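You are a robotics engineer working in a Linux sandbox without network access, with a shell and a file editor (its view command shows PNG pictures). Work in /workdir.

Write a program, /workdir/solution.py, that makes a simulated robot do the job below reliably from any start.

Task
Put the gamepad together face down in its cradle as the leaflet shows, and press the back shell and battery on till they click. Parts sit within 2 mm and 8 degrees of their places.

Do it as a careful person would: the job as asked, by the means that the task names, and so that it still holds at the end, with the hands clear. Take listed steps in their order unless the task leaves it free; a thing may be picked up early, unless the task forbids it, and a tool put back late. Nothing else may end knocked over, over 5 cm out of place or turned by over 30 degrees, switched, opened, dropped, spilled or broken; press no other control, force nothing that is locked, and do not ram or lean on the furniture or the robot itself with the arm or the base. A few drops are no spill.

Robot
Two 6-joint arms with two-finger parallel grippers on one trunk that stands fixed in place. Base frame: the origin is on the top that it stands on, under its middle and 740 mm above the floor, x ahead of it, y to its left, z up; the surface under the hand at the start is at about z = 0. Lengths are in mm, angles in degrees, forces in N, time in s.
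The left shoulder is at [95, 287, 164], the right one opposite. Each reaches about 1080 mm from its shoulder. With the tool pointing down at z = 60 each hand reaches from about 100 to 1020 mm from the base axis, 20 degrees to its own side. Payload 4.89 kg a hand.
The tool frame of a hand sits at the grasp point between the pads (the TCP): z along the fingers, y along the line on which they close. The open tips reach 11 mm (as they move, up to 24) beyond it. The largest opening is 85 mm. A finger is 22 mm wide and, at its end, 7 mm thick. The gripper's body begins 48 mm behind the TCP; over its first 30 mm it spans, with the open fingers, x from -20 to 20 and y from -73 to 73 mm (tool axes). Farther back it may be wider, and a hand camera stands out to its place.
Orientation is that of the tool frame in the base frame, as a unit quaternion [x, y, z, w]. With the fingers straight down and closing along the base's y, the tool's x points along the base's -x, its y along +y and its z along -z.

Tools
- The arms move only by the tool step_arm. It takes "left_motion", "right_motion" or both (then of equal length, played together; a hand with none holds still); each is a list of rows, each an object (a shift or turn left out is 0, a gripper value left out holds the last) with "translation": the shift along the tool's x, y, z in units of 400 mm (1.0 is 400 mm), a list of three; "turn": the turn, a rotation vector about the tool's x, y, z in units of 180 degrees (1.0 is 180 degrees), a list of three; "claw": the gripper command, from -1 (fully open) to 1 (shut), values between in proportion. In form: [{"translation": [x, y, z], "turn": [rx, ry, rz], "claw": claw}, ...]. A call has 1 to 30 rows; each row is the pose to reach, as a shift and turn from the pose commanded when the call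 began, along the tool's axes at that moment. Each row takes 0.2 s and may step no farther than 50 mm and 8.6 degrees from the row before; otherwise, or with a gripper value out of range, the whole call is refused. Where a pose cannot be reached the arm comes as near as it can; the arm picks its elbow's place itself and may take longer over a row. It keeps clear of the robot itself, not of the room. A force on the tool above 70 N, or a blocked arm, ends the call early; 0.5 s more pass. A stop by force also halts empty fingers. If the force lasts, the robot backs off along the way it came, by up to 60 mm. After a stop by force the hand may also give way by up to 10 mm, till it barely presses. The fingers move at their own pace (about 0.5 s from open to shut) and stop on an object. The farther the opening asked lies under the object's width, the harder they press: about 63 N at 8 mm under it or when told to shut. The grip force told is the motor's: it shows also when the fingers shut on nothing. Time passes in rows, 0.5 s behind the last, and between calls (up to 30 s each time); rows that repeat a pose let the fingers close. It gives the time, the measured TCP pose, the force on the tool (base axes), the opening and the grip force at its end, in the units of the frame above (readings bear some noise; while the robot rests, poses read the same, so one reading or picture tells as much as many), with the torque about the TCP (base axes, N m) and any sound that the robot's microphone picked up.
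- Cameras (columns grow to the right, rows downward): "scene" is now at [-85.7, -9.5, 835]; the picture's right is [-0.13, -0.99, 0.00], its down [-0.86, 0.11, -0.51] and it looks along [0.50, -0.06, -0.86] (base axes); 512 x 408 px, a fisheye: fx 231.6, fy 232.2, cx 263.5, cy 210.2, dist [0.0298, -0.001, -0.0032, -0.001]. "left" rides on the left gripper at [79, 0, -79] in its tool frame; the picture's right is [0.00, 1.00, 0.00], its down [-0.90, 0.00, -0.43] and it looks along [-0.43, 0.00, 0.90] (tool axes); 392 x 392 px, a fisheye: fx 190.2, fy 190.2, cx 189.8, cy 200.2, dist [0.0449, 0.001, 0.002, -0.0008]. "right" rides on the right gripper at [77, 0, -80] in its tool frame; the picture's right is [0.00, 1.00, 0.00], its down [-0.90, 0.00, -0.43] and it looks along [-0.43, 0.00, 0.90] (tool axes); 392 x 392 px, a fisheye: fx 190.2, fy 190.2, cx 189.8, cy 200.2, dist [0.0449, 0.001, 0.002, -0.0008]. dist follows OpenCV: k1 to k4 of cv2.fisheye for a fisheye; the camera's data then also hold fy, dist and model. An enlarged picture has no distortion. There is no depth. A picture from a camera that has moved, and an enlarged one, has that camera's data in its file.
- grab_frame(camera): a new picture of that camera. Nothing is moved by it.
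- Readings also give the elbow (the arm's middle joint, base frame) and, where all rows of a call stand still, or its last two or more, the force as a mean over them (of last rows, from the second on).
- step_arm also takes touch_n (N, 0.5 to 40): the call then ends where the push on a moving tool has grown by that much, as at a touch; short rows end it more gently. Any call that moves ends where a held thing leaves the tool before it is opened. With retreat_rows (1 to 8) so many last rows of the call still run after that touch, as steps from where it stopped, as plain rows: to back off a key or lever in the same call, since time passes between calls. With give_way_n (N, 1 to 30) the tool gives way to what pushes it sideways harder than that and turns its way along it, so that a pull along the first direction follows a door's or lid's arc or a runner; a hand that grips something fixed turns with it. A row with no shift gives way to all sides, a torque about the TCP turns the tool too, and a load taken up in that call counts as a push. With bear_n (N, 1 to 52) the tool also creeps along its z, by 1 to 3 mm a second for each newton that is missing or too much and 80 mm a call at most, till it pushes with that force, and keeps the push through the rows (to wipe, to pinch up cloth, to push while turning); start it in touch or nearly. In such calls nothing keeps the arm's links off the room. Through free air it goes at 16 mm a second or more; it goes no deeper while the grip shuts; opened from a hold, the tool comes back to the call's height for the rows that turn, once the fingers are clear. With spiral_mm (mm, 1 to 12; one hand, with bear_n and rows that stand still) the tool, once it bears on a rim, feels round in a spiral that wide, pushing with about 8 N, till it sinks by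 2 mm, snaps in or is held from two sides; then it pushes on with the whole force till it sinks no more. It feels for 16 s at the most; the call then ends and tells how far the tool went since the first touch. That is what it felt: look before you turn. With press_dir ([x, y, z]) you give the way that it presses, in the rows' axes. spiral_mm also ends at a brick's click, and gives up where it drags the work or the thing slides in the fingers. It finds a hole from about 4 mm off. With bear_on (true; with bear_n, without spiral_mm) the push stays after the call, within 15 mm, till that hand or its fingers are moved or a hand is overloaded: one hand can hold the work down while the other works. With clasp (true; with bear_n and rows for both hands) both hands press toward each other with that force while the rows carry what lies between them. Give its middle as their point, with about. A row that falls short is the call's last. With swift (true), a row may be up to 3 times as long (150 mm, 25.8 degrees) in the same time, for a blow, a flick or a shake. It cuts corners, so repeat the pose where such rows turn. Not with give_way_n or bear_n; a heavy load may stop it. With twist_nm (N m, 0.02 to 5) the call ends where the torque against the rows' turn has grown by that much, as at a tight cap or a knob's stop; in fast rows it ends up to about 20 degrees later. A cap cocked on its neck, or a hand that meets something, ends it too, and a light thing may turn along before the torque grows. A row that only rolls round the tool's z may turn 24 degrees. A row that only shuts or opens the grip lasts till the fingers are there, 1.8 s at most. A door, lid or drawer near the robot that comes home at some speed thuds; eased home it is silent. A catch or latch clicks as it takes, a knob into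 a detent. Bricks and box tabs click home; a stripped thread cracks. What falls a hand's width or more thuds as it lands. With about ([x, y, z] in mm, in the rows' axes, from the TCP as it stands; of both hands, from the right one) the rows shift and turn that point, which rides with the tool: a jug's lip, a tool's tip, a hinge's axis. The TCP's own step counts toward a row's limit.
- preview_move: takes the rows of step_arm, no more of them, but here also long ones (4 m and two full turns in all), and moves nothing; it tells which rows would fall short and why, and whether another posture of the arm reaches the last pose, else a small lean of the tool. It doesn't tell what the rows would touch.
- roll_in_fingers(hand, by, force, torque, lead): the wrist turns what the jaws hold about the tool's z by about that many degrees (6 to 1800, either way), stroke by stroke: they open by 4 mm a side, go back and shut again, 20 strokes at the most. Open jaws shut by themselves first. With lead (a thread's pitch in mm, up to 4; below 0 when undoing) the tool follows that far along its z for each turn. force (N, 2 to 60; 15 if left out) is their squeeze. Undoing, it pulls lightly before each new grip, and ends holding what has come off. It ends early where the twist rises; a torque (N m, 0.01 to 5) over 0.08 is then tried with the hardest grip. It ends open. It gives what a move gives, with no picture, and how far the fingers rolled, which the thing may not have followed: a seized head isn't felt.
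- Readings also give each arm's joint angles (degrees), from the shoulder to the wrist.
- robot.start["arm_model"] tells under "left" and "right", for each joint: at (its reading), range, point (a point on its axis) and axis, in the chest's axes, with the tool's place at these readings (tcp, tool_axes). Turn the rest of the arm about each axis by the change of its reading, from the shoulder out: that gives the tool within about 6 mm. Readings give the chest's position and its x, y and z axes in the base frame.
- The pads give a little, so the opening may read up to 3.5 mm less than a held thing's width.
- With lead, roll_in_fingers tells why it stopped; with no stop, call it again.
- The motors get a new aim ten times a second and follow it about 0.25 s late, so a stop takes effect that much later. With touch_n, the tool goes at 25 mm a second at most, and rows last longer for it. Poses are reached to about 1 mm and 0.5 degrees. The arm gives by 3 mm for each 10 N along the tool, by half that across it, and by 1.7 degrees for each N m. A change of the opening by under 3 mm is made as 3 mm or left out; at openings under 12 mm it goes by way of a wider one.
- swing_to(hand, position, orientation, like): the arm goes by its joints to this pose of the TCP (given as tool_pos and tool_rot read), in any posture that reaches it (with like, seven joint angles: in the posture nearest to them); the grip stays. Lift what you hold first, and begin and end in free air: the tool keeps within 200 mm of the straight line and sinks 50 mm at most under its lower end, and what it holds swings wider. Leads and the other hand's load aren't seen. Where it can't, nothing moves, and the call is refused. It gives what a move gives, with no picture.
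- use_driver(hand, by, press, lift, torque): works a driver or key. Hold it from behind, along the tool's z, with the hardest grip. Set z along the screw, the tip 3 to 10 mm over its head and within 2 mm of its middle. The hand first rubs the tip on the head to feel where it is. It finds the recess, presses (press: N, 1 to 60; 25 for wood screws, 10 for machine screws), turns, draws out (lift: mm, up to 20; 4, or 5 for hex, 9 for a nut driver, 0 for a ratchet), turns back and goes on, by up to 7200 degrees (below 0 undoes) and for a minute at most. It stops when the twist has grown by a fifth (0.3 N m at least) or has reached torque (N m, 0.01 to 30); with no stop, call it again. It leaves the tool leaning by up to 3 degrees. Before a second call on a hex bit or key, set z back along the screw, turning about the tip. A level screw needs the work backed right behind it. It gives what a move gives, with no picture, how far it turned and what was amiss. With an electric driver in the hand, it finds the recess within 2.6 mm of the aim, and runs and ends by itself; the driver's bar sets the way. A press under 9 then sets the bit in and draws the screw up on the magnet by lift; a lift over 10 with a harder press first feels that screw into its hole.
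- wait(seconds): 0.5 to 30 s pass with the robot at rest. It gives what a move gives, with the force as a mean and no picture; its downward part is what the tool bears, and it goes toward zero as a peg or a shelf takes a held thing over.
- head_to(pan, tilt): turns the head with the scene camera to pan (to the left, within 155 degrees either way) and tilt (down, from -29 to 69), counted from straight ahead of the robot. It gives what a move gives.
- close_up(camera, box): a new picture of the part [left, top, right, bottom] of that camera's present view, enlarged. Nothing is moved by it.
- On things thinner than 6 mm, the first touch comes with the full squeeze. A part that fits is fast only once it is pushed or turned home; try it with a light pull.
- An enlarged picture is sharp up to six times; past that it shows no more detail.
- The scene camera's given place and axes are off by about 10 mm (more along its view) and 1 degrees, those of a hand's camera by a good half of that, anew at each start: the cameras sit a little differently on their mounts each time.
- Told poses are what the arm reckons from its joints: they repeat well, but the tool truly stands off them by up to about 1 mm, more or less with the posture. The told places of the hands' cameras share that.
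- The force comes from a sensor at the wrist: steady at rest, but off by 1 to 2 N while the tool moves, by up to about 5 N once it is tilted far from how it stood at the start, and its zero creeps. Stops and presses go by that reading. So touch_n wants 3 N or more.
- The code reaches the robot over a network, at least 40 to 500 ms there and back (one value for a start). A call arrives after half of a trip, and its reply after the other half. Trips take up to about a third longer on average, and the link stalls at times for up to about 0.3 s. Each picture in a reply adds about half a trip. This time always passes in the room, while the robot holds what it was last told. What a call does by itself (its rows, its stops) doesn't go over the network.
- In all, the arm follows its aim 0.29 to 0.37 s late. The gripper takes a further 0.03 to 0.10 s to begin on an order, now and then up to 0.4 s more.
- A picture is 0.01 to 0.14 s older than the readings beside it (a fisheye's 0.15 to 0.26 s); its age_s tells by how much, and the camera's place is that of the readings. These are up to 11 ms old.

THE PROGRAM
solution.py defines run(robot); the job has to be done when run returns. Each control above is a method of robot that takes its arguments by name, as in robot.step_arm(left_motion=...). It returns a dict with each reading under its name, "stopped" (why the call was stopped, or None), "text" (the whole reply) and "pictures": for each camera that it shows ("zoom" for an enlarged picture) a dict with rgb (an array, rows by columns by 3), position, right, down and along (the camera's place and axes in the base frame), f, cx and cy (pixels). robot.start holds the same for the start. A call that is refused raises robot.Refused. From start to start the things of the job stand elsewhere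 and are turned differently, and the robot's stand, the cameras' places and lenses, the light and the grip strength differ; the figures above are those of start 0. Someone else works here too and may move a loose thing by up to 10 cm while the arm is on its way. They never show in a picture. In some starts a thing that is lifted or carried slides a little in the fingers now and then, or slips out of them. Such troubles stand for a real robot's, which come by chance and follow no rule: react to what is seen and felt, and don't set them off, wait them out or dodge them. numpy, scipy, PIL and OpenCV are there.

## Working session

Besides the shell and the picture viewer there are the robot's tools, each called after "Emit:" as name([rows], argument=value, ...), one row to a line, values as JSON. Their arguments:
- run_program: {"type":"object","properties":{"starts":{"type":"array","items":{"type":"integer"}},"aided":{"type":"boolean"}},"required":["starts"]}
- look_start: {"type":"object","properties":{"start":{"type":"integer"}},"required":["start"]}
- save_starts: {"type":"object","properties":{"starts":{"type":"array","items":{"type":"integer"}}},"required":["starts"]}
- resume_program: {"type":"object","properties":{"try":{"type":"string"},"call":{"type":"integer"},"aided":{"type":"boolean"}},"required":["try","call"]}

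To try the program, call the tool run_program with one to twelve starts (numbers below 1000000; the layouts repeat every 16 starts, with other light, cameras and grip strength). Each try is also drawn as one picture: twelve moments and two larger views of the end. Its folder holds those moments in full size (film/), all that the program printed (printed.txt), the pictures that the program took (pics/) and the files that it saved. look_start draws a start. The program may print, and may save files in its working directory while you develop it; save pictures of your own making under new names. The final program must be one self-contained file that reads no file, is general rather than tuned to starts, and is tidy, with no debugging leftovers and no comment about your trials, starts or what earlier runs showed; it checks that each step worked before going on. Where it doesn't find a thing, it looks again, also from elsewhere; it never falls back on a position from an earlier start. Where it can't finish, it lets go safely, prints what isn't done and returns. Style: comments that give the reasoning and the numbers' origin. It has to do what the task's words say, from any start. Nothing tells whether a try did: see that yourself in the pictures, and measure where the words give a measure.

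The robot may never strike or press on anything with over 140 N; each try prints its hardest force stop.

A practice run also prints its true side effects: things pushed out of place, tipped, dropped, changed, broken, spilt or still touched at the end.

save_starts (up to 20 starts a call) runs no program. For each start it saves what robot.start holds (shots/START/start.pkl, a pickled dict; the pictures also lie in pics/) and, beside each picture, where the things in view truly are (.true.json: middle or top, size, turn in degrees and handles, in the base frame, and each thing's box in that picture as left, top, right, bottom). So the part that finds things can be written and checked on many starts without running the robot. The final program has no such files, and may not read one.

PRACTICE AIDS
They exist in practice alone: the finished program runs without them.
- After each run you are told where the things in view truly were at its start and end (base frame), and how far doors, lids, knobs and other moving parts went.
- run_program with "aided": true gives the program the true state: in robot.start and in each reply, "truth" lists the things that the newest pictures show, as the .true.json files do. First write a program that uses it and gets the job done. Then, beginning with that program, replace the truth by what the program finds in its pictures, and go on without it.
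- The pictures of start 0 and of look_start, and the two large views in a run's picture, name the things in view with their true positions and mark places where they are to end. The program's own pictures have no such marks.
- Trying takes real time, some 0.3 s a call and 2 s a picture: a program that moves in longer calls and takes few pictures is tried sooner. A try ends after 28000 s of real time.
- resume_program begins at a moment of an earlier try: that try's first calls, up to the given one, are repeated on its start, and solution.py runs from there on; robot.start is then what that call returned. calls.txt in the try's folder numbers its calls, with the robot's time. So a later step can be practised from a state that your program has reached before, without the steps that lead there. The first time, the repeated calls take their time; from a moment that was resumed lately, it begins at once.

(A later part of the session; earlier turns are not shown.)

```bash
cd /workdir && wc -l src/* && cat build.sh && cat src/z_run.py
```

```text
   227 src/a_geometry.py
    27 src/aa_debug.py
   200 src/b_parts.py
   430 src/c_vision.py
   400 src/d_arm.py
   304 src/e_bench.py
   169 src/f_grasp.py
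   499 src/g_work.py
    41 src/z_run.py
  2297 total
#!/bin/bash
# build.sh [test file]: src parts + test run() -> solution.py ; without argument uses src/z_run.py
cd /workdir; export LC_ALL=C
if [ -n "$1" ]; then cat src/[a-y]*_*.py "$@" > solution.py; else cat src/[a-z]*_*.py > solution.py; fi
python3 -m py_compile solution.py


# ---------------------------------------------------------------------------
# The job
# ---------------------------------------------------------------------------

# The leaflet's steps in their order, each part with its seat in the face shell's frame: the seats are
# the shell's holes, rings, slots and pins. The outer button goes first, as it has the least room.
STEPS = [(FACE, flat(0, 0, 0)),
         (BUTTONS['green'], flat(6, 60.5, -2.6)), (BUTTONS['white'], flat(18, 0, -2.6)),
         (BUTTONS['orange'], flat(18.5, 48, -2.6)), (BUTTONS['blue'], flat(6, 35.5, -2.6)),
         (BUTTONS['pink'], flat(-6.5, 48, -2.6)),
         (STRIP, flat(-3, 0, -2.5)), (CROSS, flat(6, -48, -2.6)),
         (MOTOR, flat(-26.3, 52.8, 2.5)), (MOTOR, flat(-26.3, -52.8, 2.5)),
         (KEY, flat(37, 39.75, 2.5)), (KEY, flat(37, -39.75, 2.5)),
         (PAD, flat(6, 48, 10.4)), (PAD, flat(6, -48, 10.4)),
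         (CIRCUIT, flat(8, 0, 15)), (BACK, flat(0, 0, 10.2)), (BATTERY, flat(12, 0, 24.4))]


def run(robot):
    np.set_printoptions(suppress=True, precision=2); note('start')
    rig, fitter, done = Rig(robot), None, 0
    try:
        # The right arm does all the work, so the left one goes out of its way.
        rig.left.park()
        fitter = Fitter(rig)
        for kind, seat in STEPS:
            if kind in (PAD, CIRCUIT, BACK) and kind is not STEPS[done - 1][0]:
                fitter.refit_strays(STEPS[:done])
            fitter.fit(kind, seat)
            done += 1
        print('The gamepad is put together; the back shell and the battery have clicked.')
    except Failed as trouble:
        print('Stopped: %s. Not done: %s.' % (trouble, ', '.join(kind.name for kind, _ in STEPS[done:])))
    try:
        if fitter:
            fitter.let_go_safely()
        rig.right.travel(pose((300, -200, 250), tool_rotation(0)), 85)
    except Failed as trouble:
        print('The hand could not withdraw: %s.' % trouble)
    note('END', rig.reading['t'])
```

```bash
cd /workdir && cat src/a_geometry.py src/aa_debug.py src/b_parts.py
```

```text
import copy
import functools
import itertools
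import re

import cv2
import numpy as np
from scipy.optimize import least_squares
from scipy.spatial.transform import Rotation

# ---------------------------------------------------------------------------
# Geometry. Lengths are in mm, angles in degrees, poses are 4x4 matrices.
# ---------------------------------------------------------------------------

X, Y, Z = np.eye(3)


def unit(v):
    v = np.asarray(v, float)
    return v / (np.linalg.norm(v, axis=-1, keepdims=True) + 1e-12)


def rot(axis, degrees=None):
    """Rotation about an axis, or by a rotation vector in degrees."""
    vector = np.asarray(axis, float) if degrees is None else unit(axis) * degrees
    return cv2.Rodrigues(np.radians(vector))[0]


def rotvec(R):
    return np.degrees(Rotation.from_matrix(R).as_rotvec())


def pose(p=(0, 0, 0), R=None):
    T = np.eye(4)
    T[:3, 3] = p
    if R is not None:
        T[:3, :3] = R
    return T


def inv(T):
    return pose(-T[:3, :3].T @ T[:3, 3], T[:3, :3].T)


def apply(T, points):
    return np.asarray(points, float) @ T[:3, :3].T + T[:3, 3]


def shifted(T, by):
    return pose(T[:3, 3] + by, T[:3, :3])


def flat(x, y, z, yaw=0.0):
    return pose((x, y, z), rot(Z, yaw))


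def heading(v):
    return np.degrees(np.arctan2(v[1], v[0]))


def bearing(azimuth, tilt):
    """The direction that is tilted so far from straight up, toward that azimuth."""
    return rot(Z, azimuth) @ rot(Y, tilt) @ Z


def angle_between(a, b):
    return np.degrees(np.arccos(np.clip(unit(a) @ unit(b), -1, 1)))


def distance(A, B):
    return np.linalg.norm(A[:3, 3] - B[:3, 3])


def turn_between(A, B):
    return np.linalg.norm(rotvec(A[:3, :3] @ B[:3, :3].T))


def tilt_of(T):
    return angle_between(T[:3, 2], Z)


def wrap(degrees, period=360.0):
    return (degrees + period / 2) % period - period / 2


def turn_onto(a, b):
    """The least rotation that takes direction a to direction b."""
    axis = np.cross(a, b)
    if np.linalg.norm(axis) < 1e-9:
        axis = np.cross(a, X if abs(unit(a)[0]) < 0.9 else Y)
    return rot(axis, angle_between(a, b))


def levelled(T):
    return pose(T[:3, 3], turn_onto(T[:3, 2], Z) @ T[:3, :3])


def arc(cx, cy, r, start, end):
    a = np.radians(np.linspace(start, end, max(2, int(abs(end - start) / 10) + 1)))
    return np.stack([cx + r * np.cos(a), cy + r * np.sin(a)], 1)


def circle(cx, cy, r):
    return arc(cx, cy, r, 0, 360)[:-1]


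def rectangle(x0, x1, y0, y1, r=0.0):
    if not r:
        return np.array([[x1, y1], [x0, y1], [x0, y0], [x1, y0]], float)
    return np.vstack([arc(x1 - r, y1 - r, r, 0, 90), arc(x0 + r, y1 - r, r, 90, 180),
                      arc(x0 + r, y0 + r, r, 180, 270), arc(x1 - r, y0 + r, r, 270, 360)])


def cross(cx, cy, length, width):
    a, b = length / 2, width / 2
    arm = np.array([[a, -b], [a, b], [b, b]])
    return np.vstack([arm @ rot(Z, 90 * k)[:2, :2].T for k in range(4)]) + [cx, cy]


def mirrored(half):
    """The whole outline from its half at y > 0, both running counter-clockwise."""
    return np.vstack([half, half[::-1] * [1, -1]])


class Solid:
    """A part's shape as a stack of prisms (outline, z0, z1, holes), with points along its edges.

    Each edge point has a tangent and the normals of the two faces that meet there. From these
    and a voxel copy of the shape follows which of the points a camera sees.
    """

    def __init__(self, prisms, spacing=1.0, voxel=0.25, fillet=0.0):
        self.prisms = [(np.asarray(p[0], float), p[1], p[2], p[3] if len(p) > 3 else []) for p in prisms]
        self.corners = np.vstack([np.c_[outline, np.full(len(outline), z)]
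                                  for outline, z0, z1, _ in self.prisms for z in (z0, z1)])
        self.low, self.high = self.corners.min(0), self.corners.max(0)
        self.middle = (self.low + self.high) / 2
        self.radius = np.linalg.norm(self.corners - self.middle, axis=1).max()
        self.voxel, self.fillet = voxel, fillet
        self._fill_voxels()
        edges = []
        for outline, z0, z1, holes in self.prisms:
            for contour in [outline] + [np.asarray(h, float)[::-1] for h in holes]:
                edges += self._edges_of(contour, z0, z1, spacing)
        self.group = np.concatenate([np.full(len(e[0]), k) for k, e in enumerate(edges)])
        self.points, self.tangents, self.face_a, self.face_b, self.smooth = map(np.concatenate, zip(*edges))
        self.outside = self.points + 1.6 * voxel * unit(self.face_a + self.face_b)
        # Where two prisms meet flush or in a hollow corner, there is no edge to be seen.
        aside = 1.3 * voxel * (self.face_a - self.face_b) * ~self.smooth[:, None]
        exposed = ~(self.contains(self.outside) | self.contains(self.points + aside)
                    & aside.any(1) | self.contains(self.points - aside) & aside.any(1))
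        for name in ('group', 'points', 'tangents', 'face_a', 'face_b', 'smooth', 'outside'):
            setattr(self, name, getattr(self, name)[exposed])

    def _fill_voxels(self):
        self.origin = self.low - 2 * self.voxel
        size = np.ceil((self.high - self.origin) / self.voxel).astype(int) + 3
        self.filled = np.zeros(size, bool)
        heights = self.origin[2] + self.voxel * np.arange(size[2])
        for outline, z0, z1, holes in self.prisms:
            layer = np.zeros(size[:2], np.uint8)
            for value, contour in [(1, outline)] + [(0, h) for h in holes]:
                cells = (np.asarray(contour) - self.origin[:2]) / self.voxel
                cv2.fillPoly(layer, [np.round(cells[:, ::-1] * 16).astype(np.int32)], value, shift=4)
            self.filled[:, :, (heights >= z0) & (heights <= z1)] |= layer[:, :, None] > 0

    @staticmethod
    def _edges_of(contour, z0, z1, spacing):
        sides = np.roll(contour, -1, 0) - contour
        lengths = np.linalg.norm(sides, axis=1)
        contour, sides, lengths = (a[lengths > 1e-6] for a in (contour, sides, lengths))
        tangents = np.c_[unit(sides), np.zeros(len(sides))]
        normals = np.cross(tangents, Z)
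        ends = np.cumsum(lengths)
        count = max(8, int(ends[-1] / spacing))
        along = (np.arange(count) + 0.5) * ends[-1] / count
        k = np.searchsorted(ends, along)
        xy = contour[k] + sides[k] * (1 - (ends[k] - along) / lengths[k])[:, None]
        edges = [(np.c_[xy, np.full(count, z)], tangents[k], normals[k], np.tile(up * Z, (count, 1)),
                  np.zeros(count, bool)) for z, up in ((z1, 1), (z0, -1))]
        # Upright edges: corners, and on round walls the lines that can become the outline.
        rungs = max(1, int((z1 - z0) / spacing))
        heights = z0 + (np.arange(rungs) + 0.5) * (z1 - z0) / rungs
        before = np.roll(normals, 1, 0)
        k = np.repeat(np.arange(len(contour)), rungs)
        smooth = (normals * before).sum(1) > np.cos(np.radians(35))
        edges.append((np.c_[contour[k], np.tile(heights, len(contour))], np.tile(Z, (len(k), 1)),
                      normals[k], before[k], smooth[k]))
        return edges

    def contains(self, points):
        cells = np.round((points - self.origin) / self.voxel).astype(np.int32)
        np.clip(cells, 0, np.array(self.filled.shape) - 1, out=cells)
        return self.filled[cells[..., 0], cells[..., 1], cells[..., 2]]

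    def hides(self, points, eye):
        """Whether this solid lies between each point and the eye (both in its own frame)."""
        rays = unit(eye - points)
        with np.errstate(divide='ignore', invalid='ignore'):
            a, b = (self.low - points) / rays, (self.high - points) / rays
        near = np.maximum(np.nanmax(np.minimum(a, b), axis=1), 0)
        far = np.nanmin(np.maximum(a, b), axis=1)
        through = np.nonzero(far > near)[0]
        hidden = np.zeros(len(points), bool)
        if len(through):
            steps = near[through, None] + np.linspace(0, 1, 32) * (far - near)[through, None]
            hidden[through] = self.contains(points[through, None] + steps[..., None] * rays[through, None]).any(1)
        return hidden

    def seen_from(self, eye):
        """Indices of the edge points seen from the eye, and which of them lie on an outline."""
        rays = eye - self.points
        front_a, front_b = (rays * self.face_a).sum(1) > 0, (rays * self.face_b).sum(1) > 0
        outline = front_a != front_b
        k = np.nonzero(outline | (front_a & ~self.smooth))[0]
        k = k[~self.hides(self.outside[k], eye)]
        return k, outline[k]

    def rounded(self, k, outline, eye):
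        """Where these edge points appear from the eye, given that the edges are rounded."""
        if not self.fillet:
            return self.points[k]
        corner = self.face_a[k] + self.face_b[k]
        grazed = unit(np.cross(self.tangents[k], eye - self.points[k]))
        grazed *= np.sign((grazed * corner).sum(1, keepdims=True))
        shift = np.where(outline[:, None], grazed, unit(corner)) - corner
        return self.points[k] + self.fillet * shift * ~self.smooth[k, None]


import time as _time, pickle as _pickle, hashlib as _hashlib
_T0 = _time.time()
def note(*a):
    with open('log.txt', 'a') as f: print('[%4d]' % (_time.time() - _T0), *a, file=f)
def shown(T): return '%s y%.1f t%.1f' % (np.round(T[:3, 3], 2).tolist(), heading(T[:3, 0]), tilt_of(T))
def _names():
    g = globals()
    names = {id(v): k for k, v in g.items() if isinstance(v, (type, Solid, Kind)) and getattr(v, '__module__', None) == Solid.__module__}
    names.update({id(v.solid): k + '.solid' for k, v in g.items() if isinstance(v, Kind)})
    names.update({id(v): 'BUTTONS[%r]' % k for k, v in BUTTONS.items()})
    names.update({id(v): 'Bench.' + k for k, v in vars(Bench).items() if isinstance(v, Solid)})
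    return names
class _Keeper(_pickle.Pickler):
    def persistent_id(self, o):
        if id(o) in self.names: return ('name', self.names[id(o)])
        if isinstance(o, Rig): return ('name', 'None')
        if isinstance(o, Overhead): return ('over', o.source, o.low, len(o.rgb))
        if isinstance(o, Picture): return ('pic', _hashlib.md5(o.rgb.tobytes()).hexdigest(), o.camera, o.f, o.centre, o.dist, o.tool, o.opening, o.white)
        if isinstance(o, dict) and 'rgb' in o: return ('name', 'None')
_KEPT = [0]
def keep(tag, *things):
    _KEPT[0] += 1
    with open('k%03d_%s.pkl' % (_KEPT[0], tag), 'wb') as f:
        k = _Keeper(f); k.names = _names(); k.dump(things)
    print('       kept', _KEPT[0], tag) if False else None


def tip_depth(opening):
    """How far the finger tips reach beyond the TCP: they swing on links 57 mm long."""
    return np.sqrt(57.15 ** 2 - (opening / 2 - 5.3) ** 2) - 32.3


def finger_boxes(opening):
    """Boxes (low and high corner in tool axes) round the two pads, their backings, links and knuckles."""
    tip, half = tip_depth(opening), opening / 2
    boxes = []
    for low, high in (((-11, half, tip - 38), (11, half + 7.5, tip)),
                      ((-7.5, half + 7.5, tip - 38), (7.5, half + 14.5, tip - 6)),
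                      ((-19, min(half + 2, 12), -60), (19, half + 35, tip - 36)),
                      ((-20, 0, -90), (20, 64.5 + opening / 10, -46))):
        boxes += [(np.array(low), np.array(high)),
                  (np.array([low[0], -high[1], low[2]]), np.array([high[0], -low[1], high[2]]))]
    return boxes


# The gripper's body, the box on its back and the camera's housing.
BODY_BOXES = [(np.array(low), np.array(high)) for low, high in (
    ((-42, -45, -200), (42, 45, -76)), ((-64, -24, -128), (-40, 24, -76)), ((68, -20, -118), (107, 20, -76)))]


ROUND_OF_FOUR = np.array([(12.5, 0), (-12.5, 0), (0, 12.5), (0, -12.5)])    # the coloured buttons, and a pad's domes


def shell_outline(grow=0.0):
    """Both shells' outline: x runs toward the shoulder keys, y to the left as it lies in the cradle."""
    return mirrored(np.vstack([arc(25, 62, 14 + grow, 0, 90), arc(-3, 62, 14 + grow, 90, 110),
                               arc(-15, 52, 24 + grow, 78, 248), arc(-26.9, 20.6, 9.9 - grow, 68, 0)]))


def face_shell():
    holes = [circle(6 + dx, 48 + dy, 6) for dx, dy in ROUND_OF_FOUR]
    home = [circle(18, 0, 6), rectangle(-5.6, -0.4, 3.7, 14.3), rectangle(-5.6, -0.4, -14.3, -3.7)]
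    plus = [cross(6, -48, 24.6, 8.6)]
    wall = np.vstack([[[39, 54.5]], shell_outline(), [[39, -54.5], [37, -54.5]], shell_outline(-2)[::-1], [[37, 54.5]]])
    prisms = [(shell_outline(), 0, 2.5, holes + home + plus), (wall, 2.5, 10.2), (rectangle(37, 39, -25, 25), 2.5, 10.2),
              (circle(6, 48, 21), 2.5, 5.4, holes), (rectangle(-12, 28, -19, 19), 2.5, 5.4, home),
              (circle(6, -48, 17), 2.5, 5.4, plus),
              (rectangle(35.2, 36.7, -5, 5), 2.5, 14), (rectangle(-14.7, -13.2, -5, 5), 2.5, 14)]
    for s in (1, -1):
        prisms += [(circle(-26.3, 52.8 * s, 9.2), 2.5, 8, [circle(-26.3, 52.8 * s, 8)]),
                   (circle(18, 15 * s, 3.5), 5, 15), (circle(18, 15 * s, 1.7), 15, 20),
                   (rectangle(29, 30.6, 40 * s - 10, 40 * s + 10), 2.5, 8),
                   (rectangle(7, 17, 73 * s - 0.75, 73 * s + 0.75), 2.5, 14)]
        prisms += [(circle(6 + dx, 48 * s + dy, 1.6), 2.5, 14.5) for dx in (14.2, -14.2) for dy in (14.2, -14.2)]
    return Solid(prisms, 1.5, 0.4)


def cradle():
    pocket = shell_outline(0.5)
    pocket = pocket[(pocket[:, 1] > 28)]
    cheek = np.vstack([[[39.5, 58], [48, 58]], arc(40, 78, 8, 0, 90), arc(-40, 78, 8, 90, 180), [[-48, 28]], pocket[::-1]])
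    return Solid([(rectangle(-51.8, 51.8, -89.8, 89.8), 0, 7.6), (rectangle(-48, 48, -86, 86, 8), 7.6, 13, [shell_outline(-4)]),
                  (cheek, 13, 19), ((cheek * [1, -1])[::-1], 13, 19)], 1.5, 0.5)


def back_shell():
    return Solid([(shell_outline(), 0, 14), (rectangle(-7, 31, -31, 31, 1.5), 14, 18, [rectangle(-4.5, 28.5, -28.5, 28.5)])],
                 1.5, 0.4)


def circuit_board():
    return Solid([(rectangle(-20, 20, -66, 66, 6), 0, 1.6, [circle(10, 15, 2.25), circle(10, -15, 2.25)]),
                  (rectangle(-2.5, 10.5, -45, -27), 1.6, 4), (rectangle(-13.5, -2.5, -5.5, 5.5), 1.6, 2.8),
                  (rectangle(-17.5, -12.5, 45.5, 54.5), 1.6, 5), (rectangle(-17.5, -12.5, -54.5, -45.5), 1.6, 5)], 1.0, 0.3)


def contact_pad():
    quarter = np.vstack([arc(0, 0, 21, -37, 37), arc(14.2, 14.2, 2.75, -30, -240)])
    outline = np.vstack([quarter @ rot(Z, 90 * k)[:2, :2].T for k in range(4)])
    # Of the four domes, only the black pills on top have clear edges.
    return Solid([(outline, 0, 2.9)] + [(circle(x, y, 2.7), 4.2, 4.7) for x, y in ROUND_OF_FOUR], 0.8, 0.25)


def battery():
    return Solid([(rectangle(-16, 16, -28, 28, 2), 0, 14)], 1.0, 0.4, fillet=2.2)


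def button():
    return Solid([(circle(0, 0, 4.7), 0, 0.9), (circle(0, 0, 5.8), 0.9, 8), (circle(0, 0, 7.03), 8, 13)], 0.8)


def motor():
    return Solid([(circle(0, 0, 6.4), 0, 1), (circle(0, 0, 7.53), 1, 13), (circle(0, 0, 6.02), 13, 18)], 0.8)


def cross_key():
    return Solid([(cross(0, 0, 23.5, 7.3), 0, 8), (circle(0, 0, 14.5), 8, 11.5), (circle(0, 0, 2.5), 12.6, 12.9)], 0.8)


def menu_strip():
    return Solid([(rectangle(-2, 2, 4.1, 13.9), 0, 7.9), (rectangle(-2, 2, -13.9, -4.1), 0, 7.9),
                  (rectangle(-6, 6, -15.95, 15.95), 7.9, 12)], 0.8, fillet=0.5)


def shoulder_key():
    return Solid([(rectangle(-5.75, -0.65, -17.9, 17.9), 0, 9.9), (rectangle(-0.65, 5.75, -14, 14), 0, 9.9)], 0.8, fillet=0.8)


class Pinch:
    """Two opposite faces to grip: the frame's y runs between them, and they span x and z in that frame.

    offsets: how far beside the pads' middle they may be held.
    """

    def __init__(self, width, x, z, frame=np.eye(4), offsets=(0, -2.5, 2.5, -5, 5, -7.5, 7.5), cost=0.0):
        self.width, self.frame, self.offsets, self.cost = width, frame, offsets, cost
        self.patch = np.array([[a, 0, b] for a in np.linspace(*x, 9) for b in np.linspace(*z, 9)])


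class Kind:
    """What a part looks like, how it can lie, how it can be gripped and how it goes in.

    colours: ranges of hue, saturation and value (against the table's white).
    spins: in how many turns about its z it is the same; flips: whether it is the same upside down.
    rolls: the turns about its y in which it rests.
    depths: how far the finger tips may reach past the top of the faces that they grip.
    entry: how far over its seat it first meets its hole, pins or walls.
    drop: how far over its seat it may be let go, with those already guiding it.
    squeeze: how far under its width the fingers are told to close.
    top: the point at which it is pressed; proud: how far over its seat it may rest until it has clicked.
    stand: the height of the bars or the post on which it is laid out.
    berth: how much more room the fingers keep while they hold it.
    """

    def __init__(self, name, solid, colours, spins, rolls, pinches, depths, entry, drop, squeeze=3.0, flips=False,
                 top=None, proud=0.0, stand=0.0, berth=0.0):
        self.name, self.solid, self.colours, self.spins, self.rolls = name, solid, colours, spins, rolls
        self.pinches, self.depths, self.entry, self.drop, self.squeeze = pinches, depths, entry, drop, squeeze
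        self.top, self.proud = (0, 0, solid.high[2]) if top is None else top, proud
        self.stand, self.berth, self.small = stand, berth, solid.radius < 25
        self.symmetries = [flat(0, 0, 0, 360 * k / spins) for k in range(spins)]
        if flips:
            self.symmetries.append(pose((0, 0, solid.high[2]), rot(X, 180)))

    def attitudes(self, roll, leaning=False):
        """Rotations in which it may lie with that roll: on a flat top, or leaning on something."""
        yaws = np.arange(0, 360 if roll % 180 else 360 / self.spins, 12 if self.small else 5)
        leans = [rot(bearing(azimuth, 90), 20 if self.small else 9) for azimuth in range(0, 360, 60)]
        return [lean @ rot(Z, yaw) @ rot(Y, roll) for lean in (leans if leaning else [np.eye(3)]) for yaw in yaws]

    def nearest(self, T, like):
        """Of the poses that look the same as T, the one that is turned most like the given one."""
        if self.spins == ROUND:
            return pose(T[:3, 3], turn_onto(like[:3, 2], T[:3, 2]) @ like[:3, :3])
        return max((T @ S for S in self.symmetries), key=lambda U: np.trace(U[:3, :3].T @ like[:3, :3]))

    def upright(self, T):
        """Of the poses that look the same as T, the least tilted; a round part gets a level y."""
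        if self.spins == ROUND:
            return pose(T[:3, 3], rot(Z, heading(T[:3, 2]) if tilt_of(T) > 5 else 0) @ rot(Y, tilt_of(T) * (tilt_of(T) > 5)))
        return min((T @ S for S in self.symmetries[:1] + self.symmetries[self.spins:]), key=tilt_of)


ROUND = 24
ACROSS = flat(0, 0, 0, 90)
PALE, GREEN, BRASS = (0, 360, 0, 0.2, 0.55, 9), (105, 165, 0.1, 1, 0.05, 9), (30, 62, 0.45, 1, 0.12, 9)
GREYS = [(0, 360, 0, 0.11, 0, 0.75), (180, 340, 0, 0.3, 0, 0.85)]    # bluish against the warm white, and never green
BOARD_TOP, CRADLE_FLOOR = 10.0, 8.0
BOARD = Solid([(rectangle(-130, 130, -300, 300), 0, BOARD_TOP)], 10.0, 2.0)
CRADLE = cradle()
BUTTON = button()
BUTTONS = {colour: Kind(colour + ' button', BUTTON, [ranges], ROUND, (0, 80, 180),
                        [Pinch(14, (0, 0), (8, 13)), Pinch(11.6, (0, 0), (0.9, 7.5), cost=3.0)],
                        depths=(3, 4, 5.5, 7), entry=8.0, drop=8.0)
           for colour, ranges in (('green', (112, 136, 0.5, 1, 0.15, 9)), ('white', PALE), ('orange', (12, 35, 0.45, 1, 0.2, 9)),
                                  ('blue', (205, 240, 0.4, 1, 0.12, 9)), ('pink', (300, 355, 0.12, 0.65, 0.2, 9)))}
STRIP = Kind('menu strip', menu_strip(), GREYS, 2, (0, 62, 180),
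             [Pinch(32, (-5.5, 5.5), (8.2, 11.8)), Pinch(12, (-10, 10), (8.2, 11.8), ACROSS, (0,), 2.0),
              Pinch(27.8, (-1.5, 1.5), (0.5, 7.5), cost=3.0)],
             depths=(3, 4, 6, 9), entry=7.9, drop=6.5)
CROSS = Kind('cross key', cross_key(), GREYS, 4, (0, 70, 174),
             [Pinch(29, (0, 0), (8, 11.5), flat(0, 0, 0, turn), (0, -3, 3, -6, 6), abs(turn) / 60) for turn in range(-30, 46, 15)]
             + [Pinch(23.5, (-3.5, 3.5), (0, 7.5), cost=3.0)],
             depths=(3, 4, 6), entry=8.0, drop=6.5)
MOTOR = Kind('motor', motor(), [BRASS, (0, 360, 0, 0.2, 0, 9)], ROUND, (0, 90, 180),
             [Pinch(15, (0, 0), (1, 13))], depths=(3.5, 5, 7, 9), entry=5.5, drop=3.0)
KEY = Kind('shoulder key', shoulder_key(), [(348, 12, 0.35, 1, 0.12, 9)], 1, (0, 90, 270),
           [Pinch(36, (-5.3, -1.1), (0.4, 9.6)), Pinch(11.5, (-10, 10), (0.4, 9.6), ACROSS, (0,), 1.0),
            Pinch(10, (-5, 5), (-10, 10), pose((0, 0, 5), rot(X, 90)), (0,), 3.0),
            Pinch(28, (-0.2, 5.3), (0.4, 9.6), cost=1.0)],
           depths=(3, 4, 6), entry=7.7, drop=4.0, flips=True)
# A squeezed rubber pad jumps when a finger knocks against something, hence its berth.
PAD = Kind('contact pad', contact_pad(), [(0, 360, 0, 0.2, 0.3, 9)], 4, (0,),
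           [Pinch(42, (0, 0), (0, 2.9), flat(0, 0, 0, turn), (0, -3, 3, -6, 6), abs(turn) / 30) for turn in range(-20, 21, 10)],
           depths=(2, 3.3, 4), entry=4.1, drop=7.2, squeeze=3.5, stand=9.0, berth=1.5)
CIRCUIT = Kind('circuit board', circuit_board(), [(255, 295, 0.35, 1, 0.15, 9)], 1, (0,),
               [Pinch(40, (-3, 3), (0, 1.6), flat(0, y, 0, 90), (0,), abs(y) / 30) for y in (0, -18, 18)],
               depths=(0.7, 3.5, 4.5), entry=5.0, drop=2.5, top=(-6, 0, 2.8), stand=10.0)
FACE = Kind('face shell', face_shell(), [PALE], 1, (0,), [Pinch(56, (-3, 3), (0, 10), flat(11, 0, 0, 90), (0,))],
            depths=(5.5, 7), entry=6.0, drop=1.0, squeeze=5.0, top=(0, 0, 5.4), stand=6.0)
BACK = Kind('back shell', back_shell(), [PALE], 1, (0,), [Pinch(56, (-3, 3), (0, 14), flat(11, 0, 0, 90), (0,))],
            depths=(7, 10), entry=6.0, drop=4.0, squeeze=5.0, top=(12, 0, 14), proud=2.0)
BATTERY = Kind('battery', battery(), GREYS, 2, (0, 90),
               [Pinch(32, (-5, 5), (1, 13), ACROSS, (0, -7, 7)), Pinch(56, (-5, 5), (1, 13), offsets=(0,), cost=2.0)],
               depths=(5, 7), entry=4.5, drop=2.5, squeeze=5.0, proud=2.0)
```

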